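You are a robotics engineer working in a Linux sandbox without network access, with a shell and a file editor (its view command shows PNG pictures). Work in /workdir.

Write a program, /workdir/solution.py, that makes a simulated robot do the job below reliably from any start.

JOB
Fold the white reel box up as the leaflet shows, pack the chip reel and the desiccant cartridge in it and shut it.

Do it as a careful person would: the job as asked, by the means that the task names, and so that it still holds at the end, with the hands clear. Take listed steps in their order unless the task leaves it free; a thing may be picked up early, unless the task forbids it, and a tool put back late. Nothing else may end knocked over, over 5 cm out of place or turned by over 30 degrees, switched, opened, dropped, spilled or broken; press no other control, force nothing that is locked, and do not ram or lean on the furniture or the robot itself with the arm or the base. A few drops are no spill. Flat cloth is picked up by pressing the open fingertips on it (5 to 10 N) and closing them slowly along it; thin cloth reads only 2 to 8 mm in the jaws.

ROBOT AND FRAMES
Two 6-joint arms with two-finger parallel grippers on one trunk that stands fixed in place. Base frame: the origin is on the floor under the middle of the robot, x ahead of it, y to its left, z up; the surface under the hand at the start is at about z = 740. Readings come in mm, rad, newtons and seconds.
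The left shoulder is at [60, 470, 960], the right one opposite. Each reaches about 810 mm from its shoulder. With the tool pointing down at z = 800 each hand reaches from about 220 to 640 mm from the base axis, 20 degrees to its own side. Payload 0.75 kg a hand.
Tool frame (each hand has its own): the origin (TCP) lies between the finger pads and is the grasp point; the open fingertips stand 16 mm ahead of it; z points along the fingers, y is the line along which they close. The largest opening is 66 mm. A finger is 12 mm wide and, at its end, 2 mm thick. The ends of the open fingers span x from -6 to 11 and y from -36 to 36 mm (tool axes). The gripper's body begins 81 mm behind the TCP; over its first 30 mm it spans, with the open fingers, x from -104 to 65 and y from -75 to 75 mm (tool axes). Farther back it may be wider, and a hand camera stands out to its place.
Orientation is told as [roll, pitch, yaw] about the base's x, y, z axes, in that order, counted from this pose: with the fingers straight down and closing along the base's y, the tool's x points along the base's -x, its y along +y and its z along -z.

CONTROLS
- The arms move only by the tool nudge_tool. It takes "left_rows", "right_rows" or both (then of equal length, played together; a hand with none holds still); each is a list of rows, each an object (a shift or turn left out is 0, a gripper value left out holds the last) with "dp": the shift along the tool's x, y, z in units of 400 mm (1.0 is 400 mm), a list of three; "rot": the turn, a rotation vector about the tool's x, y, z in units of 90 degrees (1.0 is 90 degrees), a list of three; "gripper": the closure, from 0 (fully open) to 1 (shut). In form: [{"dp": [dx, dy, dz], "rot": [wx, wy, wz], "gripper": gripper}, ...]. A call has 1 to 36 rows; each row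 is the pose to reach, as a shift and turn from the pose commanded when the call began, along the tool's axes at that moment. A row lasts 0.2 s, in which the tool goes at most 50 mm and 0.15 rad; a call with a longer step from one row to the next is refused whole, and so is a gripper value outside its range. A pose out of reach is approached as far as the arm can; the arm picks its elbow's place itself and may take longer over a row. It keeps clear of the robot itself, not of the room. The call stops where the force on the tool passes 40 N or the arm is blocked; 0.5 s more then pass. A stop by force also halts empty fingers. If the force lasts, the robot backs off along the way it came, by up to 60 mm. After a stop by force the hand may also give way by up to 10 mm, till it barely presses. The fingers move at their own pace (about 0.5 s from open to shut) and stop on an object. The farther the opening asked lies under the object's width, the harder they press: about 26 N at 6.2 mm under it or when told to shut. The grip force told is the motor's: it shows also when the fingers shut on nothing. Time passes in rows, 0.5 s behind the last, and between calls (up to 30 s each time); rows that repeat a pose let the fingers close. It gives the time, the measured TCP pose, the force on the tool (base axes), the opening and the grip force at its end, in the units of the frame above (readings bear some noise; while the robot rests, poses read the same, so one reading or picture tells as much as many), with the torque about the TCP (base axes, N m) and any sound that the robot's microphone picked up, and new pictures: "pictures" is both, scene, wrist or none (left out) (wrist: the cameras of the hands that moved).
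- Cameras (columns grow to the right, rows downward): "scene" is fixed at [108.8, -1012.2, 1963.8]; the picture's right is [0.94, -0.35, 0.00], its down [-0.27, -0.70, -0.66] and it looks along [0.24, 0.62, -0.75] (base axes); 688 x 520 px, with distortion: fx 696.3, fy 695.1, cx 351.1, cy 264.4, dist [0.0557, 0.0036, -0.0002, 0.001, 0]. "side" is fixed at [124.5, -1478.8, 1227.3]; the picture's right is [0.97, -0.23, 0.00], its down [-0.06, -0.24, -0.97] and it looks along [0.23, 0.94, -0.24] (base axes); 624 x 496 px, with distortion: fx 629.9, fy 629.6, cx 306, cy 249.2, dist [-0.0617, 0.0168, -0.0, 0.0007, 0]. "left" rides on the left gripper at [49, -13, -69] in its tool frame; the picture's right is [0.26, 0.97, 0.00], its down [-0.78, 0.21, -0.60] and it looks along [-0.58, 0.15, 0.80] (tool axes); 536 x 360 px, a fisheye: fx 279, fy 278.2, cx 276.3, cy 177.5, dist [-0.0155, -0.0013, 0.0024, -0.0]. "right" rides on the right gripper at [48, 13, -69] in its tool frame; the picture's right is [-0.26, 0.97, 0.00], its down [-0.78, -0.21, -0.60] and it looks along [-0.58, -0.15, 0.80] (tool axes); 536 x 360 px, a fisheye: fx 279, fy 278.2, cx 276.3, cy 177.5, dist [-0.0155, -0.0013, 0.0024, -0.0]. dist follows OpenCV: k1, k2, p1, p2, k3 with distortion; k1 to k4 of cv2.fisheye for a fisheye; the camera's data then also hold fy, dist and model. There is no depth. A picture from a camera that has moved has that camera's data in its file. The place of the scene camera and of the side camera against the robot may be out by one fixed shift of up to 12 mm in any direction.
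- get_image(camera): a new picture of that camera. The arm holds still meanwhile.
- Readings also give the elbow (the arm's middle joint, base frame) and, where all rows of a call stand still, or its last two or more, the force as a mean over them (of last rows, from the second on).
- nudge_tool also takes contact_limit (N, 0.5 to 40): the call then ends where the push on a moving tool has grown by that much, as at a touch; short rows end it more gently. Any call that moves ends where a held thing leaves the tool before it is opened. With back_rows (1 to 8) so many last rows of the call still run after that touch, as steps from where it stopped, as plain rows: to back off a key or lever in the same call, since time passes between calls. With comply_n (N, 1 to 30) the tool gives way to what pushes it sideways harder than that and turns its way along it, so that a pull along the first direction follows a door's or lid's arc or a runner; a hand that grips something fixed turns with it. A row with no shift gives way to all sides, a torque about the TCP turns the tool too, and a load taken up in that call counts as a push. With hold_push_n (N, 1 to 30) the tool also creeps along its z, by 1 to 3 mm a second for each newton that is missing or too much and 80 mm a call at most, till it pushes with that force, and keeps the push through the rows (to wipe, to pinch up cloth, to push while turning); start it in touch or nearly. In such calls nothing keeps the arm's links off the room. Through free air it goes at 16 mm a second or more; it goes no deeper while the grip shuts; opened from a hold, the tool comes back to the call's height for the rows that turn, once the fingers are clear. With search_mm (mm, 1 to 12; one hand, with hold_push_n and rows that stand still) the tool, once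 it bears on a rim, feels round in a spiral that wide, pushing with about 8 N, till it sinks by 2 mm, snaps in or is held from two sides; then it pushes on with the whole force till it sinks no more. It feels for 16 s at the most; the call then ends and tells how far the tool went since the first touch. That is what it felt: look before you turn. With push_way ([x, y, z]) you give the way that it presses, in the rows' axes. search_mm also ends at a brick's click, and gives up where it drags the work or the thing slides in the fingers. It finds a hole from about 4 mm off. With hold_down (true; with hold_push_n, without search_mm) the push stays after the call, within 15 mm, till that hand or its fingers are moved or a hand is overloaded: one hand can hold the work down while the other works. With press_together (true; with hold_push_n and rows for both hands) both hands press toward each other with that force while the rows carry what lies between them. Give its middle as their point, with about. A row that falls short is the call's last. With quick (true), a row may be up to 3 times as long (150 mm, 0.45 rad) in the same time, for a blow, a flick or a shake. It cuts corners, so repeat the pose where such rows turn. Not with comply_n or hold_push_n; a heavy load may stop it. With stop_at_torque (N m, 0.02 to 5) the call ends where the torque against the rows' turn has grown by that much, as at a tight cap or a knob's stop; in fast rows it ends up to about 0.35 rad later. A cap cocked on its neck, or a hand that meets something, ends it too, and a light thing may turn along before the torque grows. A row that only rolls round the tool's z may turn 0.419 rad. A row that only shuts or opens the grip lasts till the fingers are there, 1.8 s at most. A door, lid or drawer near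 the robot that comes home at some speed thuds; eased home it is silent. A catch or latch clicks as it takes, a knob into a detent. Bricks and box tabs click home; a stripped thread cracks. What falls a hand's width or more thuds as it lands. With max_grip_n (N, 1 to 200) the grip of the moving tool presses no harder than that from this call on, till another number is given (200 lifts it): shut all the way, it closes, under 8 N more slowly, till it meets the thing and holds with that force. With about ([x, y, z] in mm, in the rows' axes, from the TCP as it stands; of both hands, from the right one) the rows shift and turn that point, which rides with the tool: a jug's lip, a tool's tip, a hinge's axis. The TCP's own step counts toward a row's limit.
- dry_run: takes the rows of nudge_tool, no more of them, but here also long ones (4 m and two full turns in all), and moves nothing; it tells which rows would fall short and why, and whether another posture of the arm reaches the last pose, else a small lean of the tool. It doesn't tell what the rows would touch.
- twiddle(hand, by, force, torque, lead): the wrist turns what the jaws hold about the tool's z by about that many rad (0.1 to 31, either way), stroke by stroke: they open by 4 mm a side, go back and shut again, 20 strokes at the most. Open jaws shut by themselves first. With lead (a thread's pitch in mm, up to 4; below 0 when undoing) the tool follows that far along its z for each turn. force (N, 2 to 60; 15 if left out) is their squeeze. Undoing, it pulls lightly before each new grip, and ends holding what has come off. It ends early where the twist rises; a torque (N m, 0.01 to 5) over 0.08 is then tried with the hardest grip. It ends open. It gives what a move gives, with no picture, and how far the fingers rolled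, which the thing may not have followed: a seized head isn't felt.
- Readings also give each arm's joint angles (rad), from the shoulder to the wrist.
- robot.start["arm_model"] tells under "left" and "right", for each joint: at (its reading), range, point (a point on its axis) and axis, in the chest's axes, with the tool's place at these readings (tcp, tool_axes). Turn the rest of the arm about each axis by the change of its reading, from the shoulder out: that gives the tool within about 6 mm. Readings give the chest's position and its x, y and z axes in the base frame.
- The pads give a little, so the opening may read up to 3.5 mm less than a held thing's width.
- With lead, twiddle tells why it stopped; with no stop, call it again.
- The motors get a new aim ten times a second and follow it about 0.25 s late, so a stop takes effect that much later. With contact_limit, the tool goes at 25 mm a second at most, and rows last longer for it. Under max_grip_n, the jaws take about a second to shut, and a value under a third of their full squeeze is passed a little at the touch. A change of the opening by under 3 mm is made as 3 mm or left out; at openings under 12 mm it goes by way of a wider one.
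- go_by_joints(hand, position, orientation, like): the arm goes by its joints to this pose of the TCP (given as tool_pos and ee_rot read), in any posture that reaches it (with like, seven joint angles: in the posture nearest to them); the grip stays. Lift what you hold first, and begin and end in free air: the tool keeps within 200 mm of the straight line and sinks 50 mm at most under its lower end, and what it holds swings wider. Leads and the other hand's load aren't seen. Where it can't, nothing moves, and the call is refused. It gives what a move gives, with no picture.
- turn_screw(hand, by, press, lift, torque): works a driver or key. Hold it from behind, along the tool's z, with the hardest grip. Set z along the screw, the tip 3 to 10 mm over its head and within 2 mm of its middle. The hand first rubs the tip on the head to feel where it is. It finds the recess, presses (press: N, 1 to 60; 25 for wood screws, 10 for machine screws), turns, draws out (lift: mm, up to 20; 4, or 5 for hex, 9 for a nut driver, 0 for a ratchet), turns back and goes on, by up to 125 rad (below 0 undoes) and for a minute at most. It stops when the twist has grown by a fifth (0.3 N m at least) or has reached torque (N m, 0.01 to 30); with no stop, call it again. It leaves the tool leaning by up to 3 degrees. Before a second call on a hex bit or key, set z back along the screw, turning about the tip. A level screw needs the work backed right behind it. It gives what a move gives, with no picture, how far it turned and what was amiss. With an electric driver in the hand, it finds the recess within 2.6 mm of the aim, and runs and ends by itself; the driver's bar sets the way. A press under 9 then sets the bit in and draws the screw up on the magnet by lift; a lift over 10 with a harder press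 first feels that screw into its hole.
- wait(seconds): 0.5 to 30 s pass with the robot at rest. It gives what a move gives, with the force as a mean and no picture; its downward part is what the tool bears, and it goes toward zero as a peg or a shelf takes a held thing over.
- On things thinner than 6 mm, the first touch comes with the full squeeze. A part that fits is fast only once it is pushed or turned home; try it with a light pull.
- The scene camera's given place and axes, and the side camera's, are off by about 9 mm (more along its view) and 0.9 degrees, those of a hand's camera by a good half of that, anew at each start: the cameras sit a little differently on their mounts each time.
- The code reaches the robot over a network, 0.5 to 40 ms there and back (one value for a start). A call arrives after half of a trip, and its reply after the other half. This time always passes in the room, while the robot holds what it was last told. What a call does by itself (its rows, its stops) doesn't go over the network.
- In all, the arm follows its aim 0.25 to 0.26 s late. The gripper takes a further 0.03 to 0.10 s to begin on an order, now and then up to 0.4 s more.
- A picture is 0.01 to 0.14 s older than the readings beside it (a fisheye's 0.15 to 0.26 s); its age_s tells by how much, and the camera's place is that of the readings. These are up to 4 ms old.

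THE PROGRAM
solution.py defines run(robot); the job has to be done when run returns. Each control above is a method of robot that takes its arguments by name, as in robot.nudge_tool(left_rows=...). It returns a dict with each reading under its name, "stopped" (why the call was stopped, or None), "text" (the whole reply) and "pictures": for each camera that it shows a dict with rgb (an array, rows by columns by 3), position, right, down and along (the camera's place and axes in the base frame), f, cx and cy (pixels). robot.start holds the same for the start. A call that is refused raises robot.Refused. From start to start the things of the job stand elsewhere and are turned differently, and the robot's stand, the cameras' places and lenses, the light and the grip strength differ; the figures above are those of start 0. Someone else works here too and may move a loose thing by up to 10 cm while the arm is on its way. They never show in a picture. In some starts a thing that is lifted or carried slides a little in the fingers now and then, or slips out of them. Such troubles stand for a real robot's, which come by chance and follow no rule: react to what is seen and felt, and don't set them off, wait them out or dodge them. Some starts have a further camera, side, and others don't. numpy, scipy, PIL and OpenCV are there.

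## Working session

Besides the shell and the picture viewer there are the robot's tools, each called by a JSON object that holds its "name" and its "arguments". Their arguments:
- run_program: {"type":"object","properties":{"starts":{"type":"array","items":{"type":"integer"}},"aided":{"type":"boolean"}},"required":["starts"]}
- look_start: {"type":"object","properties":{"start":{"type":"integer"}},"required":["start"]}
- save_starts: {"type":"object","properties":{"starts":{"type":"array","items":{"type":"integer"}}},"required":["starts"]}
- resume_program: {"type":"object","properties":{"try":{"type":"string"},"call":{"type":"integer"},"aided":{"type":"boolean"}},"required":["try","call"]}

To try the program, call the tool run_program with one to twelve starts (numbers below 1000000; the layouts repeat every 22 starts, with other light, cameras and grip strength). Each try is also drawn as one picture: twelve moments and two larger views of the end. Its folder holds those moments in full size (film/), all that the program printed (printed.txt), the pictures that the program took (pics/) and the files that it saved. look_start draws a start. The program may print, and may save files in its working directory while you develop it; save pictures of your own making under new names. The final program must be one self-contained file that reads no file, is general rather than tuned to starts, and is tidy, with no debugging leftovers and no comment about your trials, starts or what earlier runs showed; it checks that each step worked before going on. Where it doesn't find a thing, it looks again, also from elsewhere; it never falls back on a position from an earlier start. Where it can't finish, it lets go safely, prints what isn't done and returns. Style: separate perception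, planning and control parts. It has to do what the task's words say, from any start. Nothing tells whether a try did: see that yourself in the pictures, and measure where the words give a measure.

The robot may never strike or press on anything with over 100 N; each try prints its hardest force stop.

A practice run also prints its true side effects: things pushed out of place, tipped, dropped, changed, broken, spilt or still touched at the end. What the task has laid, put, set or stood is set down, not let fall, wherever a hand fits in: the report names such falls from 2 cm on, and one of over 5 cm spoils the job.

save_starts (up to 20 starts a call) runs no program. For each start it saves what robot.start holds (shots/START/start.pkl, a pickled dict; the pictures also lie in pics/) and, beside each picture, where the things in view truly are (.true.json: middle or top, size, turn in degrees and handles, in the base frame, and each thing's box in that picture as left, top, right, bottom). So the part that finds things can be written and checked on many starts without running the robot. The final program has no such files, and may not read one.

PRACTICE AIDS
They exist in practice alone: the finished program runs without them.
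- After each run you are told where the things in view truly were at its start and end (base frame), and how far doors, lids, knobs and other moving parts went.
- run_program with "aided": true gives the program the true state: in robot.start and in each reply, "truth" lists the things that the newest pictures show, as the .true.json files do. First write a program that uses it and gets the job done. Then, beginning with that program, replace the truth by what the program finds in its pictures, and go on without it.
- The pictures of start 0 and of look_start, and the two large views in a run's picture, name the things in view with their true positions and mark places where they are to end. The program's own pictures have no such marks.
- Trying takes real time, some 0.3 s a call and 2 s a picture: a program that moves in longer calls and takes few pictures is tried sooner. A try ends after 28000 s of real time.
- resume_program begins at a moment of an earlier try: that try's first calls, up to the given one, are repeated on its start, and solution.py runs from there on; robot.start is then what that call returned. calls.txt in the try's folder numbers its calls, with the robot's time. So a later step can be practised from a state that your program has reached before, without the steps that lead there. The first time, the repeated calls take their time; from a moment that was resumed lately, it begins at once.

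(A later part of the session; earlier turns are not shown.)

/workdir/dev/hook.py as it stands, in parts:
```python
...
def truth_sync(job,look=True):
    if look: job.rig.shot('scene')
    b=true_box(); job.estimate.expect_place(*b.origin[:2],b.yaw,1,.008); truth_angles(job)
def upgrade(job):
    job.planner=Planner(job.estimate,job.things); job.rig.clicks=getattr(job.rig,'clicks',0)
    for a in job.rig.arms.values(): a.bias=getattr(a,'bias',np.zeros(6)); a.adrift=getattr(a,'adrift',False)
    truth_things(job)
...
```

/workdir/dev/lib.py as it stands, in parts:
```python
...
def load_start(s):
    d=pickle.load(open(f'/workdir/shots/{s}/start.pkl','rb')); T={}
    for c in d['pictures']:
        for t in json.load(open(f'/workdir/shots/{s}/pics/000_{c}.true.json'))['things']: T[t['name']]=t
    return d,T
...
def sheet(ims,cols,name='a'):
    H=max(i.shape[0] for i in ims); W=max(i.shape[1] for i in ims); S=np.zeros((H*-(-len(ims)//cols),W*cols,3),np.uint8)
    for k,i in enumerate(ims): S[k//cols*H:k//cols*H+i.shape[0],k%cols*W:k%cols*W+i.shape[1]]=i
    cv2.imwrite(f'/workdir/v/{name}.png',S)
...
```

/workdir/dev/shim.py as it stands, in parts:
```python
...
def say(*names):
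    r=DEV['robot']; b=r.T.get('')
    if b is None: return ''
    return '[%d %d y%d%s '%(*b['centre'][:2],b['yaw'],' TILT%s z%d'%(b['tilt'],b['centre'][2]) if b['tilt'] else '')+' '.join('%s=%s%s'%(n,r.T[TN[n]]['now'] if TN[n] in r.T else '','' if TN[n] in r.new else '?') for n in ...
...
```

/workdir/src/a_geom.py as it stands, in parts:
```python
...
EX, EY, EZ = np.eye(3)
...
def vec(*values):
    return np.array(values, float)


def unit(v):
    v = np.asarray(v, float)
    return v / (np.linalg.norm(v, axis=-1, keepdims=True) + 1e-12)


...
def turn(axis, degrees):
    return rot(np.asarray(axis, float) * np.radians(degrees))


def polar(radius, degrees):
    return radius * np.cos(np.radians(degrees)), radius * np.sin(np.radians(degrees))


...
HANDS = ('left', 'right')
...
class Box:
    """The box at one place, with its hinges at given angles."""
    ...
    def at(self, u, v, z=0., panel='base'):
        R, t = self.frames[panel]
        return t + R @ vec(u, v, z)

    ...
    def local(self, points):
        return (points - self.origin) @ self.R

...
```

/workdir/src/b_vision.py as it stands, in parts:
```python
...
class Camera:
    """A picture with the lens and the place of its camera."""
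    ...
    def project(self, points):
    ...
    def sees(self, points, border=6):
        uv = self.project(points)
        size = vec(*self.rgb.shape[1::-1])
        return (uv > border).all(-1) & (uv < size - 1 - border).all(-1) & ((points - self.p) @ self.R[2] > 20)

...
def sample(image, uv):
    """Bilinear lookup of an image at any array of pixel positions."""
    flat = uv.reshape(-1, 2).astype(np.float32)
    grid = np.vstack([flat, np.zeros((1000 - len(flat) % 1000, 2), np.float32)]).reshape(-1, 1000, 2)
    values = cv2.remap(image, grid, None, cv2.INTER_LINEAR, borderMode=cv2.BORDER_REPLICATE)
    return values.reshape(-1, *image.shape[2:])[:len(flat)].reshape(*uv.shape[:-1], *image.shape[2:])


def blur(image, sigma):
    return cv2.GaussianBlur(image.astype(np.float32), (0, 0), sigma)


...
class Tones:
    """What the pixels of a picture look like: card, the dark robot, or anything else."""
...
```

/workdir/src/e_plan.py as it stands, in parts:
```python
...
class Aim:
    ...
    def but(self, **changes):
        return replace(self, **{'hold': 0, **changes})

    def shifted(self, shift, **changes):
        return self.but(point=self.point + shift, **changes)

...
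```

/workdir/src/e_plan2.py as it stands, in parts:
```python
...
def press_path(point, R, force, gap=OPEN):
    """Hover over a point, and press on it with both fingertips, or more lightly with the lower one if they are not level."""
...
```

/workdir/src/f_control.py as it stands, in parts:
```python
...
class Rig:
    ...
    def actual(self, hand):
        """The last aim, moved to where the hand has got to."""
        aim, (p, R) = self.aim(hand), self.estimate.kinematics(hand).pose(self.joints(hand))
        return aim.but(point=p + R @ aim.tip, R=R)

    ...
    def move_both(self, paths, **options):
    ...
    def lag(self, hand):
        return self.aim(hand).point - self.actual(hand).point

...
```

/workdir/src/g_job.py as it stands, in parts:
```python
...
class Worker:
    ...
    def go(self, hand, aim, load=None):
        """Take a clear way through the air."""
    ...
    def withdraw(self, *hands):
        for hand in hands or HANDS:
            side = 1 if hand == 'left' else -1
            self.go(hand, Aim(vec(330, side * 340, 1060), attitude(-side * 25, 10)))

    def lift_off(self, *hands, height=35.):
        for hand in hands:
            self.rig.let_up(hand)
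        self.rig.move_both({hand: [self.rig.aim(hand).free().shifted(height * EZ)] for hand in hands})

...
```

{"name": "resume_program", "arguments": {"try": "025_start17", "call": 24, "aided": true}}

```text
start 17: the program ran to its end; ended at 124 s after 92 calls; force stops 0; side effects: none; picture: runs/081_start17/film.png
truly, at the start (base frame, mm): white reel box middle [413.0, 61.0, 741.0], turned -21.0 degrees; chip reel middle [626.0, -257.0, 835.0], turned 32.0 degrees; white reel box inside top [414.0, 63.0, 743.0], turned -21.0 degrees; desiccant cartridge middle [373.0, 518.0, 748.0], turned 145.0 degrees; white reel box left back ear middle [339.0, 236.0, 741.0], turned to 0.0 degrees (shut 90.0, open 0.0); white reel box back wall middle [462.0, 189.0, 741.0], turned to -0.0 degrees (shut 90.0, open 0.0); white reel box left side middle [290.0, 108.0, 741.0], turned to 0.0 degrees (shut 90.0, open 0.0); white reel box left lid wing middle [396.0, 360.0, 741.0], turned to 0.0 degrees (shut 90.0, open 0.0); white reel box lid middle [509.0, 312.0, 741.0], turned to 0.0 degrees (shut 90.0, open 0.0); white reel box right back ear middle [585.0, 142.0, 741.0], turned to 0.0 degrees (shut 90.0, open 0.0); white reel box right side middle [537.0, 14.0, 741.0], turned to 0.0 degrees (shut 90.0, open 0.0); white reel box left front ear middle [241.0, -20.0, 741.0], turned to -0.0 degrees (shut 90.0, open 0.0); white reel box right lid wing middle [625.0, 272.0, 741.0], turned to 0.0 degrees (shut 90.0, open 0.0); white reel box front wall middle [364.0, -67.0, 741.0], turned to -0.0 degrees (shut 90.0, open 0.0); white reel box lid flap middle [555.0, 432.0, 741.0], turned to 0.0 degrees (shut 90.0, open 0.0); white reel box wall top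 middle [354.0, -94.0, 741.0], turned to -0.0 degrees (shut 90.0, open 0.0)
truly, at the end (base frame, mm): white reel box middle [414.0, 102.0, 742.0], turned -23.0 degrees; chip reel middle [626.0, -257.0, 835.0], turned 32.0 degrees; white reel box inside top [414.0, 104.0, 743.0], turned -23.0 degrees; desiccant cartridge middle [373.0, 518.0, 748.0], turned 145.0 degrees; white reel box front wall middle [360.0, -24.0, 742.0], turned to 0.0 degrees (shut 90.0, open 0.0); white reel box right side middle [535.0, 51.0, 742.0], turned to 0.0 degrees (shut 90.0, open 0.0); white reel box wall top middle [348.0, -50.0, 742.0], turned to 0.0 degrees (shut 90.0, open 0.0); white reel box right front ear middle [481.0, -76.0, 742.0], turned to 0.1 degrees (shut 90.0, open 0.0); white reel box left side middle [292.0, 154.0, 742.0], turned to 0.0 degrees (shut 90.0, open 0.0); white reel box inner wall middle [337.0, -77.0, 742.0], turned to 0.0 degrees (shut 90.0, open 0.0); white reel box back wall middle [468.0, 229.0, 741.0], turned to -0.0 degrees (shut 90.0, open 0.0); white reel box left front ear middle [238.0, 28.0, 742.0], turned to 0.0 degrees (shut 90.0, open 0.0); white reel box right back ear middle [589.0, 176.0, 742.0], turned to 0.0 degrees (shut 90.0, open 0.0); white reel box left back ear middle [346.0, 280.0, 742.0], turned to 0.0 degrees (shut 90.0, open 0.0); white reel box lid middle [519.0, 350.0, 741.0], turned to 0.0 degrees (shut 90.0, open 0.0); white reel box right lid wing middle [633.0, 305.0, 742.0], turned to 0.0 degrees (shut 90.0, open 0.0)
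truly, parts that move: white reel box left back ear turns from 90 (shut) to 0 (open) degrees: 0 at the start, 0 to 0 on the way, 0 at the end; white reel box back wall turns from 90 (shut) to 0 (open) degrees: -0 at the start, -0 to -0 on the way, -0 at the end; white reel box left side turns from 90 (shut) to 0 (open) degrees: 0 at the start, 0 to 0 on the way, 0 at the end; white reel box left lid wing turns from 90 (shut) to 0 (open) degrees: 0 at the start, 0 to 0 on the way, 0 at the end; white reel box lid turns from 90 (shut) to 0 (open) degrees: 0 at the start, 0 to 0 on the way, 0 at the end; white reel box right back ear turns from 90 (shut) to 0 (open) degrees: 0 at the start, 0 to 0 on the way, 0 at the end; white reel box right side turns from 90 (shut) to 0 (open) degrees: 0 at the start, 0 to 0 on the way, 0 at the end; white reel box left front ear turns from 90 (shut) to 0 (open) degrees: -0 at the start, -0 to -0 on the way, 0 at the end
e1.0 (2, 0, 40, 4, 0) tip 41.8 dz -0.5 card 16.8 yaw 0.2 F [-10.9, 12.4, 7.9]
e1.0 (2, 0, 40, 10, 180) tip 47.3 dz 0.6 card 26.9 yaw 0.0 F [10.3, -10.8, 4.2]
e0.7 (12, 0, 40, 4, 90) tip 29.2 dz 0.6 card 9.2 yaw 0.0 F [-8.7, 0.6, 7.6]
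e0.7 (12, 0, 40, 10, 270) tip 30.5 dz 0.3 card 17.1 yaw 1.8 F [9.6, -1.6, 7.7]
e0.3 (35, 0, 40, 10, 0) tip 39.2 dz -0.3 card 33.4 yaw -1.7 F [-6.4, -10.3, 16.5]
e0.3 (40, 0, 40, 6, 180) tip 41.1 dz 0.4 card 17.5 yaw 0.0 F [8.0, 9.2, -0.4]
e0.4 (35, 0, 40, 6, 90) tip 29.3 dz 0.4 card 10.3 yaw -1.1 F [7.2, 0.8, 1.9]
e0.7 (35, 90, 66, 6, 0) tip 40.0 dz -0.2 card 30.5 yaw -1.5 F [-10.0, -18.8, 11.0]
e0.5 (42, 90, 66, 6, 180) tip 42.7 dz 0.6 card 11.6 yaw 0.2 F [6.6, 12.2, -0.2]
e0.4 (42, 90, 66, 3, 90) tip 21.0 dz 0.2 card 14.2 yaw -1.1 F [-1.6, -13.3, 8.2]
e0.6 (35, 0, 0, 6, 270) tip 41.5 dz 0.1 card 12.3 yaw 1.0 F [3.7, 10.8, -0.2]
```

```bash
cd /workdir && cat > dev/x1.py <<'E'
def drag(job,site,N,mu,pace):
    rig=job.rig; ease,paths=job.planner.drag(job.box,site,N); b0=job.box
    presses={h:press_path(p[0].point,p[0].R,N,p[0].gap) for h,p in paths.items()}
    for h in HANDS: job.go(h,presses[h][0][0])
    rig.move_both({h:[presses[h][1][0],presses[h][1][1].but(force=-5*EZ,hold=1)] for h in HANDS})
    L=max(np.linalg.norm(p[1].point-p[0].point) for p in paths.values()); P={}
    for h,p in paths.items():
        dz=(rig.actual(h).point-p[0].point)[2]*EZ; d=unit(p[1].point-p[0].point)
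        P[h]=[p[0].shifted(dz,force=p[0].force+mu*N*d)]+[b.shifted(dz,force=b.force+mu*N*unit(b.point-a.point),pace=pace*np.linalg.norm(b.point-a.point)/L+1e-3) for a,b in zip(p,p[1:])]
    try: rig.move_both(P)
    except Stopped as e: print('STOP',e)
    o=[(h[0],(-rig.lag(h)).round(0),rig.reading[h+'_ft_force']) for h in HANDS]; a={h:rig.actual(h).point for h in HANDS}
    job.lift_off(*HANDS,height=70); truth_sync(job); b=job.box
    print('e%.1f'%ease,N,mu,pace,'want',site[:2],np.degrees(site[2]).round(),say(),*('%s moved %.0f slip %.0f'%(h[0],np.linalg.norm(a[h]-p[0].point),np.linalg.norm((b.at(*b0.local(p[0].point))-a[h])[:2])) for h,p in paths.items()),*o)
def trial(robot,job):
    upgrade(job); truth_sync(job); rig=job.rig; job.withdraw()
    for site,N,mu,pace in (((420,-20,5),16,.5,8),((413,61,-21),16,.5,8),((420,-20,5),16,.5,20),((413,61,-21),22,.4,20),((440,-60,10),12,.8,4),((400,-60,-10),22,.4,8)):
        drag(job,vec(*site[:2],np.radians(site[2])),N,mu,pace)
E
dev/mk "pre hook x1" 025_start17 cal && python3 dev/fake.py 17 | cut -c1-80
```

```text
call 24
e0.9 16 0.5 8 want [420. -20.] 5.0  l moved 96 slip 96 r moved 88 slip 88 ('l', 
e1.0 16 0.5 8 want [413.  61.] -21.0  l moved 1 slip 1 r moved 1 slip 1 ('l', ar
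e0.9 16 0.5 20 want [420. -20.] 5.0  l moved 96 slip 96 r moved 88 slip 88 ('l',
e1.0 22 0.4 20 want [413.  61.] -21.0  l moved 1 slip 1 r moved 1 slip 1 ('l', a
e0.9 12 0.8 4 want [440. -60.] 10.0  l moved 119 slip 119 r moved 133 slip 133 (
e0.7 22 0.4 8 want [400. -60.] -10.0  l moved 121 slip 121 r moved 131 slip 131 
cpu 4 s
```

{"name": "resume_program", "arguments": {"try": "025_start17", "call": 24, "aided": true}}

```text
start 17: the program ran to its end; ended at 117 s after 43 calls; force stops 3, the hardest at 47 N; side effects: none; picture: runs/082_start17/film.png
truly, at the start (base frame, mm): white reel box middle [413.0, 61.0, 741.0], turned -21.0 degrees; chip reel middle [626.0, -257.0, 835.0], turned 32.0 degrees; white reel box inside top [414.0, 63.0, 743.0], turned -21.0 degrees; desiccant cartridge middle [373.0, 518.0, 748.0], turned 145.0 degrees; white reel box left back ear middle [339.0, 236.0, 741.0], turned to 0.0 degrees (shut 90.0, open 0.0); white reel box back wall middle [462.0, 189.0, 741.0], turned to -0.0 degrees (shut 90.0, open 0.0); white reel box left side middle [290.0, 108.0, 741.0], turned to 0.0 degrees (shut 90.0, open 0.0); white reel box left lid wing middle [396.0, 360.0, 741.0], turned to 0.0 degrees (shut 90.0, open 0.0); white reel box lid middle [509.0, 312.0, 741.0], turned to 0.0 degrees (shut 90.0, open 0.0); white reel box right back ear middle [585.0, 142.0, 741.0], turned to 0.0 degrees (shut 90.0, open 0.0); white reel box right side middle [537.0, 14.0, 741.0], turned to 0.0 degrees (shut 90.0, open 0.0); white reel box left front ear middle [241.0, -20.0, 741.0], turned to -0.0 degrees (shut 90.0, open 0.0); white reel box right lid wing middle [625.0, 272.0, 741.0], turned to 0.0 degrees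 (shut 90.0, open 0.0); white reel box front wall middle [364.0, -67.0, 741.0], turned to -0.0 degrees (shut 90.0, open 0.0); white reel box lid flap middle [555.0, 432.0, 741.0], turned to 0.0 degrees (shut 90.0, open 0.0); white reel box wall top middle [354.0, -94.0, 741.0], turned to -0.0 degrees (shut 90.0, open 0.0)
truly, at the end (base frame, mm): white reel box middle [438.0, -53.0, 742.0], turned 9.0 degrees; chip reel middle [627.0, -258.0, 835.0], turned 33.0 degrees; white reel box inside top [437.0, -51.0, 743.0], turned 9.0 degrees; desiccant cartridge middle [373.0, 518.0, 748.0], turned 145.0 degrees; white reel box back wall middle [417.0, 83.0, 742.0], turned to -0.0 degrees (shut 90.0, open 0.0); white reel box lid middle [396.0, 213.0, 741.0], turned to 0.0 degrees (shut 90.0, open 0.0); white reel box left side middle [307.0, -73.0, 742.0], turned to 0.1 degrees (shut 90.0, open 0.0); white reel box right lid wing middle [517.0, 236.0, 742.0], turned to 0.1 degrees (shut 90.0, open 0.0); white reel box right back ear middle [547.0, 103.0, 742.0], turned to 0.1 degrees (shut 90.0, open 0.0); white reel box front wall middle [459.0, -188.0, 742.0], turned to 0.0 degrees (shut 90.0, open 0.0); white reel box wall top middle [463.0, -217.0, 742.0], turned to 0.1 degrees (shut 90.0, open 0.0); white reel box left front ear middle [328.0, -209.0, 742.0], turned to 0.0 degrees (shut 90.0, open 0.0); white reel box inner wall middle [468.0, -245.0, 742.0], turned to 0.0 degrees (shut 90.0, open 0.0); white reel box right side middle [568.0, -32.0, 742.0], turned to 0.0 degrees (shut 90.0, open 0.0); white reel box left lid wing middle [275.0, 198.0, 742.0], turned to 0.1 degrees (shut 90.0, open 0.0); white reel box left back ear middle [286.0, 62.0, 742.0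], turned to 0.0 degrees (shut 90.0, open 0.0)
truly, parts that move: white reel box left back ear turns from 90 (shut) to 0 (open) degrees: 0 at the start, 0 to 0 on the way, 0 at the end; white reel box back wall turns from 90 (shut) to 0 (open) degrees: -0 at the start, -0 to -0 on the way, -0 at the end; white reel box left side turns from 90 (shut) to 0 (open) degrees: 0 at the start, 0 to 0.1 on the way, 0.1 at the end; white reel box left lid wing turns from 90 (shut) to 0 (open) degrees: 0 at the start, 0 to 0.1 on the way, 0.1 at the end; white reel box lid turns from 90 (shut) to 0 (open) degrees: 0 at the start, 0 to 0 on the way, 0 at the end; white reel box right back ear turns from 90 (shut) to 0 (open) degrees: 0 at the start, 0 to 0.1 on the way, 0.1 at the end; white reel box right side turns from 90 (shut) to 0 (open) degrees: 0 at the start, 0 to 0 on the way, 0 at the end; white reel box left front ear turns from 90 (shut) to 0 (open) degrees: -0 at the start, -0 to -0 on the way, 0 at the end
e0.9 16 0.5 8 want [420. -20.] 5.0 [412 -12 y1 ] l moved 94 slip 7 r moved 84 slip 6 ('l', array([-0.,  6.,  0.]), [12.7, 0.2, 8.2]) ('r', array([-10.,   2.,   0.]), [3.6, 14.6, 12.1])
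STOP stopped in row 8 (left hand): the force on the tool passed its limit at 40 N (the readings are from after the stop); the commanded pose is now the measured one
e0.8 16 0.5 8 want [413.  61.] -21.0 [416 -7 y-1 ] l moved 11 slip 4 r moved 7 slip 3 ('l', array([-0., -0., -0.]), [10.7, -5.9, 0.9]) ('r', array([-0., -0., -0.]), [9.0, 10.4, -1.1])
e0.8 16 0.5 20 want [420. -20.] 5.0 [424 -26 y6 ] l moved 32 slip 12 r moved 27 slip 5 ('l', array([-12.,  -2.,   0.]), [11.2, -1.4, 9.3]) ('r', array([  6., -10.,   0.]), [4.5, 11.5, 10.8])
STOP stopped in row 8 (left hand): the force on the tool passed its limit at 40 N (the readings are from after the stop); the commanded pose is now the measured one
e0.9 22 0.4 20 want [413.  61.] -21.0 [424 -26 y6 ] l moved 2 slip 2 r moved 2 slip 2 ('l', array([-0., -0., -0.]), [4.1, -3.2, 5.3]) ('r', array([-0., -0., -0.]), [3.8, 3.8, 3.2])
e0.9 12 0.8 4 want [440. -60.] 10.0 [438 -53 y9 ] l moved 34 slip 7 r moved 48 slip 17 ('l', array([ 5.,  0., -0.]), [-8.4, 15.0, 14.5]) ('r', array([  3., -10.,   0.]), [4.5, 12.7, 5.6])
STOP stopped in row 7 (left hand): the force on the tool passed its limit at 47 N (the readings are from after the stop); the commanded pose is now the measured one
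e0.9 22 0.4 8 want [400. -60.] -10.0 [438 -53 y9 ] l moved 3 slip 3 r moved 6 slip 6 ('l', array([-0., -0., -0.]), [3.1, -1.9, 5.1]) ('r', array([-0., -0., -0.]), [-4.8, -4.1, 1.6])
```

```bash
cd /workdir
cat src/b_vision.py
```

```text
# ======================================================================================================
# Perception: cameras and pictures
# ======================================================================================================

class Camera:
    """A picture with the lens and the place of its camera."""

    def __init__(self, picture):
        u, _, vt = np.linalg.svd(np.array([picture['right'], picture['down'], picture['along']], float))
        self.p, self.R = vec(*picture['position']), u @ vt
        self.f, self.c = vec(picture['f'], picture.get('fy', picture['f'])), vec(picture['cx'], picture['cy'])
        self.dist, self.fisheye = vec(*picture.get('dist', [0] * 5)), picture.get('model') == 'fisheye'
        self.rgb = picture['rgb']

    def moved(self, R, shift):
        camera = copy.copy(self)
        camera.p, camera.R = R @ self.p + shift, self.R @ R.T
        return camera

    def nudged(self, change, pivot):
        """The camera shifted by change[:3] and turned by change[3:] about a point."""
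        R = rot(change[3:])
        return self.moved(R, pivot - R @ pivot + change[:3])

    def project(self, points):
        q = (points - self.p) @ self.R.T
        if self.fisheye:
            r = np.hypot(q[..., 0], q[..., 1]) + 1e-9
            theta = np.arctan2(r, q[..., 2])
            return q[..., :2] * (theta * np.polyval([*self.dist[3::-1], 1], theta ** 2) / r)[..., None] * self.f + self.c
        m = q[..., :2] / np.maximum(q[..., 2:], 1e-3)
        return self._distort(m) * self.f + self.c

    def _distort(self, m):
        k1, k2, p1, p2, k3 = self.dist
        x, y = m[..., 0], m[..., 1]
        r2 = np.minimum(x * x + y * y, 2.)
        gain = 1 + r2 * (k1 + r2 * (k2 + r2 * k3))
        return np.stack([x * gain + 2 * p1 * x * y + p2 * (r2 + 2 * x * x),
                         y * gain + p1 * (r2 + 2 * y * y) + 2 * p2 * x * y], -1)

    def sees(self, points, border=6):
        uv = self.project(points)
        size = vec(*self.rgb.shape[1::-1])
        return (uv > border).all(-1) & (uv < size - 1 - border).all(-1) & ((points - self.p) @ self.R[2] > 20)

    def gradient(self, points):
        """Pixels per mm along each base axis, shaped (points, 2, 3)."""
        uv = self.project(points)
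        return np.stack([self.project(points + .05 * axis) - uv for axis in np.eye(3)], -1) / .05


def sample(image, uv):
    """Bilinear lookup of an image at any array of pixel positions."""
    flat = uv.reshape(-1, 2).astype(np.float32)
    grid = np.vstack([flat, np.zeros((1000 - len(flat) % 1000, 2), np.float32)]).reshape(-1, 1000, 2)
    values = cv2.remap(image, grid, None, cv2.INTER_LINEAR, borderMode=cv2.BORDER_REPLICATE)
    return values.reshape(-1, *image.shape[2:])[:len(flat)].reshape(*uv.shape[:-1], *image.shape[2:])


def blur(image, sigma):
    return cv2.GaussianBlur(image.astype(np.float32), (0, 0), sigma)


def peaks(response, positions):
    """Position (finer than the steps) and height of the greatest value in each row."""
    i = np.arange(len(response))
    j = np.clip(response.argmax(1), 1, response.shape[1] - 2)
    before, best, after = response[i, j - 1], response[i, j], response[i, j + 1]
    shift = np.clip(.5 * (before - after) / np.minimum(before - 2 * best + after, -1e-6), -1, 1)
    return positions[j] + shift * (positions[1] - positions[0]), best


def image_normals(camera, points, tangents, outwards):
    """Pixel positions of points on an edge, and the edge's unit normals there, pointing outward."""
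    uv = camera.project(points)
    along = camera.project(points + tangents) - uv
    normals = unit(np.c_[along[:, 1], -along[:, 0]])
    return uv, normals * np.sign(((camera.project(points + outwards) - uv) * normals).sum(1))[:, None]


def finger_outline(gap):
    """Points, tangents and outward directions of the fingers' outline as the hand's camera sees it."""
    near, far = fingertip(corner=1), fingertip(corner=-1)
    back, pad = vec(16.67, 17.62, -24), vec(-11.44, 2.4, -14)
    middle = (near + far + back + pad) / 4
    rows = [(a + (b - a) * t + vec(0, gap / 2, 0), unit(b - a), unit(a + (b - a) * t - middle))
            for a, b, steps in ((far, near, np.linspace(.2, .8, 6)), (near, back, np.linspace(.06, 1, 10)),
                                (far, pad, np.linspace(.08, 1, 10))) for t in steps]
    rows = np.array(rows)
    return np.concatenate([rows, rows * vec(1, -1, 1)]).transpose(1, 0, 2)


def fit_mount(camera, gap):
    """Correct a hand camera (given in tool axes) by the fingers' outline; also gives the share that fits."""
    brightness = blur(camera.rgb.max(2), .6)
    points, tangents, outwards = finger_outline(gap)
    spread, change = vec(4, 4, 4, .006, .006, .006), np.zeros(6)
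    for reach in (28, 14, 8, 4, 3):
        uv, normals = image_normals(camera.nudged(change, camera.p), points, tangents, outwards)
        steps = np.arange(-reach - 1, reach + 1.1, .5)
        profile = sample(brightness, uv[:, None] + normals[:, None] * steps[:, None])
        rise = (profile[:, 4:] - profile[:, :-4]) * (profile[:, :-4] < (70 if reach > 8 else 255))
        offsets, strength = peaks(rise, steps[2:-2])
        found = uv + normals * offsets[:, None]

        def misses(c):
            return ((found - camera.nudged(c, camera.p).project(points)) * normals).sum(1)

        for _ in range(3):
            miss = misses(change)
            weight = 2 * (strength > 18) / (1 + (miss / max(reach / 3, 1)) ** 2)
            J = np.stack([(miss - misses(change + e)) / e.sum() for e in np.diag(spread / 100)], 1)
            change = change + np.linalg.solve(J.T @ (J * weight[:, None]) + np.diag(spread ** -2),
                                              J.T @ (weight * miss) - change / spread ** 2)
    return camera.nudged(change, camera.p), np.mean((abs(misses(change)) < 1) & (strength > 18))


class Tones:
    """What the pixels of a picture look like: card, the dark robot, or anything else."""

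    def __init__(self, rgb):
        rgb = blur(rgb, .7)
        least, most = rgb.min(2), rgb.max(2)
        white = np.percentile(least, 97)
        self.pale = np.log(least + .07 * white)
        dark = most < .3 * np.percentile(most, 90)
        self.robot = cv2.dilate(cv2.morphologyEx(dark.astype(np.uint8), cv2.MORPH_OPEN, np.ones((7, 7))),
                                np.ones((7, 7))).astype(np.float32)
        self.blue = (rgb[..., 2] - rgb[..., 0]) / (rgb.sum(2) + 30)
        self.mat = (self.blue > .08) & ~dark
        self.card = np.where(dark, 0, np.where(self.mat, -1, 1)).astype(np.float32)


# ======================================================================================================
# Perception: the edges of the box
# ======================================================================================================

CUT, BEND, SCORE = range(3)


def _edge_table():
    """Rows of u, v, outward normal, panel and kind: cut edges, bends at creases, and dark lines on the card."""
    rows = []

    def add(a, b, name, kind, spacing):
        a, b = vec(*a), vec(*b)
        length = np.linalg.norm(b - a)
        if length < 6:
            return
        count, normal = int(length / spacing), vec(b[1] - a[1], a[0] - b[0]) / length
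        kin = [PANELS[k][3] for k in NAMES if name == PANELS[k][0] or k == PANELS[name][0]]
        for point in a + np.outer((np.arange(count) + .5) / count, b - a):
            joined = kind == CUT and any(inside(outline, point + .5 * normal) for outline in kin)
            rows.append((*point, *normal, NAMES.index(name), BEND if joined else kind))

    for name, (_, _, _, outline) in PANELS.items():
        for a, b in zip(outline, outline[1:] + outline[:1]):
            add(a, b, name, CUT, 5)
    scores = [((-100, WALL_V), (100, WALL_V), 'base'), ((-34, -WALL_V), (34, -WALL_V), 'base'),
              ((-96, LID_V), (96, LID_V), 'back'), ((-94, FLAP_V), (94, FLAP_V), 'lid')]
    for s in (1, -1):
        scores += [((s * SIDE_U, -100), (s * SIDE_U, 100), 'base'), ((s * 44, -105.7), (s * 74, -105.7), 'base'),
                   ((s * WING_U, 176), (s * WING_U, 362), 'lid')]
    for a, b, name in scores:
        add(a, b, name, SCORE, 6)
    return np.array(rows)


EDGE_TABLE = _edge_table()


def card_in_the_way(box, eye, points, own):
    """For each line of sight: whether another panel lies before the point, and whether one lies on it at all."""
    before, anywhere = np.zeros(len(points), bool), np.zeros(len(points), bool)
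    for k, name in enumerate(NAMES):
        R, t = box.frames[name]
        start = (eye - t) @ R
        sight = (points - t) @ R - start
        share = (CARD * (start[2] > CARD / 2) - start[2]) / np.where(abs(sight[:, 2]) < 1e-6, 1e-6, sight[:, 2])
        hit = (share > 0) & (own != k) & inside(PANELS[name][3], start[:2] + sight[:, :2] * share[:, None])
        anywhere |= hit
        before |= hit & ((1 - share) * np.linalg.norm(sight, axis=1) > 2)
    return before, anywhere


class Edges:
    """The edge points of the box that a camera can see."""

    def __init__(self, box, camera, panels=None):
        table = EDGE_TABLE if panels is None else EDGE_TABLE[np.isin(EDGE_TABLE[:, 4], panels)]
        panel, kind = table[:, 4].astype(int), table[:, 5].astype(int)
        inner = np.array([((camera.p - t) @ R)[2] > CARD / 2 for R, t in box.frames.values()])[panel]
        flat, normal = np.c_[table[:, :2], CARD * inner], np.c_[table[:, 2:4], np.zeros(len(table))]
        points = box.place(flat, panel)
        outwards = box.place(flat + normal, panel) - points
        tangents = box.place(flat + np.cross(EZ, normal), panel) - points
        sight = camera.p - points
        across = unit(np.cross(tangents, sight))
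        squint = (across * outwards).sum(1)
        across *= np.sign(squint)[:, None]
        scale = camera.f[0] / np.linalg.norm(sight, axis=1)
        hidden = card_in_the_way(box, camera.p, points, panel)[0]
        backed = card_in_the_way(box, camera.p, points + across * (2 + 2 / scale)[:, None], panel)[1]
        rim = CARD * scale * (unit(sight) * outwards).sum(1)
        bent = np.array([abs(box.angles[name]) > 12 for name in HINGES])
        by_bend = np.zeros(len(table), bool)
        for name in np.array(HINGES)[bent]:
            axis, centre = box.hinges[name]
            by_bend |= np.linalg.norm(np.cross(points - centre, axis), axis=1) < 9
        usable = np.where(kind == SCORE, inner & ~by_bend & (scale * abs(squint) > .45),
                          ~backed | (kind == CUT) & (rim > .8))
        keep = usable & ~hidden & camera.sees(points) & (abs(squint) > .12)
        self.flat, self.panel, self.kind, self.backed = flat[keep], panel[keep], kind[keep], backed[keep]
        self.points, self.tangents, self.outwards = points[keep], tangents[keep], outwards[keep]
        self.uv, self.normals = image_normals(camera, self.points, self.tangents, self.outwards)
        self.gradient = np.einsum('ni,nij->nj', self.normals, camera.gradient(self.points))

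    def measure(self, camera, tones, reach):
        """Offsets in pixels to the edges in the picture, whether one was found, and whether the robot hides it."""
        steps = np.arange(-reach - 1, reach + 1.1, .5)
        line = self.uv[:, None] + self.normals[:, None] * steps[:, None]
        profile = sample(tones.pale, line)
        response = profile[:, :-4] - profile[:, 4:]
        score = self.kind == SCORE
        response[score] = self._dark_lines(camera, tones, score, steps[2:-2]) if reach <= 7 else 0
        response[sample(tones.robot, line)[:, 2:-2] > .1] = 0
        offsets, strength = peaks(response, steps[2:-2])
        covered = sample(tones.robot, self.uv) > .1
        return offsets, (strength > .13) & ~covered, covered

    def _dark_lines(self, camera, tones, chosen, steps):
        points, tangents, outwards = self.points[chosen, None], self.tangents[chosen, None], self.outwards[chosen, None]
        across = steps / (self.gradient * self.outwards).sum(1)[chosen, None]

        def tone(*offsets):
            return np.mean([sample(tones.pale, camera.project(points + outwards * (across + o)[..., None] + tangents * t))
                            for o in offsets for t in (-2, 0, 2)], 0)

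        left, right = tone(-5, -4), tone(4, 5)
        return 5 * ((left + right) / 2 - tone(-1, 0, 1)) * (abs(left - right) < .1)


# ======================================================================================================
# Perception: one estimate of the arms' errors, the scene camera's error, and the state of the box
# ======================================================================================================

@dataclass
class Shot:
    """A picture; from a hand it has its camera in tool axes, and the joint readings."""
    source: str
    camera: Camera
    q: np.ndarray = None

    def __post_init__(self):
        self.tones = Tones(self.camera.rgb)


@dataclass
class Fit:
    """How well the model of the box lies on a picture."""
    panel: np.ndarray
    matched: np.ndarray

    def share(self, *names):
        chosen = np.isin(self.panel, [NAMES.index(name) for name in names or NAMES])
        return self.matched[chosen].sum() / (chosen.sum() + 2.)

    def count(self, *names):
        return int(self.matched[np.isin(self.panel, [NAMES.index(name) for name in names or NAMES])].sum())


class Estimate:
    """A Kalman filter whose measurements are the edges of the box in pictures."""
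    ARM = {'left': slice(0, 11), 'right': slice(11, 22)}
    SCENE, PLACE, ANGLES, JITTER = slice(22, 28), slice(28, 31), slice(31, 45), slice(45, 51)
    JITTER_SPREAD = vec(.6, .6, .8, .003, .003, .003)

    def __init__(self):
        self.x = np.r_[Kinematics.USUAL, Kinematics.USUAL, np.zeros(29)]
        self.P = np.diag(np.r_[Kinematics.SPREAD, Kinematics.SPREAD, 8, 8, 8, .012, .012, .012, 12, 12, .03,
                               np.full(len(HINGES), .1), self.JITTER_SPREAD] ** 2)

    def kinematics(self, hand, x=None):
        return Kinematics(hand, (self.x if x is None else x)[self.ARM[hand]])

    def box(self, x=None):
        x = self.x if x is None else x
        return Box(*x[self.PLACE], dict(zip(HINGES, x[self.ANGLES])))

    def _reset(self, index, value, spread):
        self.P[index, :] = self.P[:, index] = 0
        self.x[index], self.P[index, index] = value, spread ** 2

    def expect_place(self, x, y, yaw, spread, yaw_spread):
        for i, value, s in zip(range(51)[self.PLACE], (x, y, yaw), (spread, spread, yaw_spread)):
            self._reset(i, value, s)

    def loosen_place(self, spread, yaw_spread):
        self.P[self.PLACE, self.PLACE] += np.diag(vec(spread, spread, yaw_spread) ** 2)

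    def expect_angle(self, name, value, spread):
        self._reset(self.ANGLES.start + HINGES.index(name), value, spread)

    def angle_spread(self, name):
        i = self.ANGLES.start + HINGES.index(name)
        return np.sqrt(self.P[i, i])

    def camera(self, shot, x=None):
        """The camera of a shot in the base frame, and the twists by which the state moves it."""
        x = self.x if x is None else x
        twists = np.zeros((51, 6))
        if shot.q is None:
            part, camera, pivot = self.SCENE, shot.camera, shot.camera.p
        else:
            arm = self.kinematics(shot.source, x)
            pivot, R = arm.pose(shot.q)
            part, camera = self.JITTER, shot.camera.moved(R, pivot)
            twists[self.ARM[shot.source]] = arm.twists(shot.q)
        twists[part] = [slide(a) for a in np.eye(3)] + [twist(a, pivot) for a in np.eye(3)]
        return camera.nudged(x[part], pivot), twists

    def _sensitivity(self, box, twists, points, panel, gradient):
        """Change of some pixel coordinates of points on the box with each entry of the state."""
        twists = -twists
        twists[self.PLACE] = slide(EX), slide(EY), twist(EZ, box.origin)
        twists[self.ANGLES] = [np.radians(twist(*box.hinges[name])) for name in HINGES]
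        J = np.c_[np.cross(points, gradient), gradient] @ twists.T
        J[:, self.ANGLES] *= CARRIES[panel]
        return J

    def _search(self, shot):
        """The likely state that puts the outline of the box best on the border between card and mat."""
        box, (camera, twists) = self.box(), self.camera(shot)
        edges = Edges(box, camera)
        chosen = np.flatnonzero((edges.kind != SCORE) & ~edges.backed)[::2]
        if len(chosen) < 10:
            return self.x, 0.
        points, uv, normals = edges.points[chosen], edges.uv[chosen], edges.normals[chosen]
        gradient = camera.gradient(points)
        J = np.stack([self._sensitivity(box, twists, points, edges.panel[chosen], gradient[:, i]) for i in (0, 1)], 1)
        root = np.linalg.cholesky(self.P + 1e-12 * np.eye(51))
        _, gains, modes = np.linalg.svd(J.reshape(-1, 51) @ root, full_matrices=False)
        doubt = gains[0] / np.sqrt(len(chosen))
        if doubt < 2.5:
            return self.x, doubt
        modes = root @ modes[:8].T
        motion, rng = J @ modes, np.random.default_rng(0)
        mean, spread = np.zeros(8), 1.3 * np.eye(8)
        for width in np.geomspace(max(doubt / 3, 2), 1.5, 5):
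            trials = mean + rng.standard_normal((1500, 8)) @ spread
            moved = uv + np.einsum('nik,tk->tni', motion, trials)
            card, step = blur(shot.tones.card, width), normals * 1.5 * width
            merit = (sample(card, moved - step) - sample(card, moved + step)).sum(1) - (trials ** 2).sum(1)
            best = trials[np.argsort(-merit)[:40]]
            mean, spread = best[:10].mean(0), 1.2 * np.linalg.cholesky(np.cov(best.T) + 1e-5 * np.eye(8)).T
        return self.x + modes @ mean, doubt

    def fit(self, shot):
        """The state and covariance that a shot gives, and how well they fit it."""
        self.x[self.JITTER] = self.P[self.JITTER, :] = self.P[:, self.JITTER] = 0
        self.P[self.JITTER, self.JITTER] = np.diag(self.JITTER_SPREAD ** 2)
        x, doubt = self._search(shot)
        prior = np.linalg.inv(self.P)
        for reach in (12, 8, 6, 4, 3, 3) if doubt > 2.5 and shot.q is not None else (6, 4, 3, 3):
            box, (camera, twists) = self.box(x), self.camera(shot, x)
            edges = Edges(box, camera)
            offsets, found, covered = edges.measure(camera, shot.tones, reach)
            J = self._sensitivity(box, twists, edges.points, edges.panel, edges.gradient)
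            sharpness = np.linalg.norm(edges.gradient, axis=1) * vec(.4, 1.5, .7)[edges.kind]
            trust = found / (1.5 + 4 * sharpness ** 2)
            tolerance = max(reach / 5, .7) + sharpness
            step = np.zeros(51)
            for _ in range(6):
                weight = trust / (1 + ((offsets - J @ step) / tolerance) ** 2) ** 2
                information = J.T @ (J * weight[:, None]) + prior
                step = np.linalg.solve(information, J.T @ (weight * offsets) - prior @ (x - self.x))
            x = x + step
        matched = found & (abs(offsets - J @ step) < 1.2 + sharpness)
        counted = ~covered & (edges.kind != SCORE)
        return x, np.linalg.inv(information), Fit(edges.panel[counted], matched[counted])

    def update(self, shot, share=.55, count=25):
        """Take a shot in if the model fits it."""
        x, P, fit = self.fit(shot)
        if fit.share() < share or fit.count() < count:
            return None
        self.x, self.P = x, (P + P.T) / 2
        return fit
```

```bash
cd /workdir && cat > dev/col.py <<'E'
exec(open('/workdir/dev/lib.py').read())
rows={}
for s in range(40):
    d,T=load_start(s)
    for c,pic in d['pictures'].items():
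        cam=Camera(pic); rgb=blur(cam.rgb,.7); tn=Tones(cam.rgb)
        if tn.mat.mean()<.05: continue
        mat=np.median(rgb[tn.mat],0); t=T['chip reel']; R=turn(EZ,t['yaw']); n=R[:,1]*np.sign((cam.p-t['centre'])@R[:,1])
        P=np.array([t['centre']+9*n+R@vec(x,0,z) for x,z in (polar(72,a) for a in range(-20,200,20))]); b=T['white reel box']; B=Box(*b['centre'][:2],np.radians(b['yaw']))
        f=lambda v:np.r_[np.log((v[2]+4)/(v[1]+4))-np.log((mat[2]+4)/(mat[1]+4)),np.log((v[2]+4)/(v[0]+4))-np.log((mat[2]+4)/(mat[0]+4)),v.sum()/mat.sum()]
        rows.setdefault((c in HANDS,'mat'),[]).append(np.r_[mat,np.percentile(np.log((rgb[...,2]+4)/(rgb[...,1]+4))[tn.mat],(5,85))-np.log((mat[2]+4)/(mat[1]+4))])
        if cam.sees(P).all() and abs(unit(cam.p-t['centre'])@n)>.3 and c not in HANDS: rows.setdefault((c in HANDS,'reel'),[]).append(f(np.median(sample(rgb,cam.project(P)),0)))
        P=np.array([B.at(u,v) for u in (-50,0,50) for v in (0,60,250)])
        if cam.sees(P).all(): rows.setdefault((c in HANDS,'card'),[]).append(f(np.percentile(sample(rgb,cam.project(P)),75,axis=0)))
        y=(rgb[...,0]>rgb[...,2]*1.5)&(rgb[...,0]>mat.max())
        if y.mean()>.05: rows.setdefault((c in HANDS,'floor'),[]).append(f(np.median(rgb[y],0)))
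np.set_printoptions(precision=2)
for k,v in rows.items(): print(k,len(v),*np.percentile(v,(0,10,50,90,100),axis=0).T)
print([ (s,load_start(s)[1]['box leaflet']) for s in (4,9,21)][0], load_start(0)[1]['desiccant cartridge'],[v for k,v in load_start(2)[1].items() if 'holder' in k])
ims=[cv2.imread(f'/workdir/shots/{s}/pics/000_{h}.png') for s in (0,2,9) for h in HANDS]; sheet(ims,3)
E
python3 dev/col.py
```

```text
(False, 'mat') 79 [52.38 62.02 71.97 87.6  98.72] [ 73.08  85.7  102.48 121.53 132.86] [ 82.51  94.35 110.92 131.6  146.05] [-0.03 -0.03 -0.02 -0.02 -0.01] [0.01 0.01 0.01 0.02 0.26]
(False, 'reel') 69 [-0.29  0.2   0.26  0.29  0.31] [-0.64  0.25  0.45  0.54  0.61] [0.24 0.5  0.62 0.72 0.98]
(False, 'card') 79 [-0.31 -0.28 -0.26 -0.24 -0.11] [-0.66 -0.62 -0.6  -0.57 -0.34] [0.89 1.9  2.03 2.13 2.26]
(False, 'floor') 79 [-0.68 -0.63 -0.56 -0.52 -0.49] [-1.08 -1.03 -0.97 -0.91 -0.87] [1.15 1.28 1.59 1.85 2.  ]
(True, 'mat') 79 [ 55.57  63.03  74.48  91.33 106.66] [ 77.83  87.47 103.15 125.89 142.67] [ 86.71  97.51 113.56 138.71 158.84] [-0.03 -0.02 -0.02 -0.02 -0.01] [0.01 0.01 0.01 0.02 0.26]
(True, 'floor') 70 [-0.61 -0.59 -0.57 -0.52 -0.51] [-1.02 -1.   -0.96 -0.91 -0.88] [1.45 1.52 1.67 1.8  1.85]
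(True, 'card') 29 [-0.29 -0.27 -0.25 -0.24 -0.23] [-0.63 -0.61 -0.6  -0.57 -0.54] [1.79 1.82 1.97 2.04 2.1 ]
(4, {'name': 'box leaflet', 'centre': [707.0, 17.0, 873.0], 'size': [420.0, 193.0, 265.0], 'yaw': -90.0, 'tilt': 0, 'foot_top_z': [740.0, 1005.0], 'box': [17, 114, 208, 341]}) {'name': 'desiccant cartridge', 'centre': [558.0, 379.0, 748.0], 'size': [56.0, 36.0, 17.0], 'yaw': 62.0, 'tilt': 0, 'foot_top_z': [740.0, 757.0], 'box': [299, 248, 312, 257]} []
```

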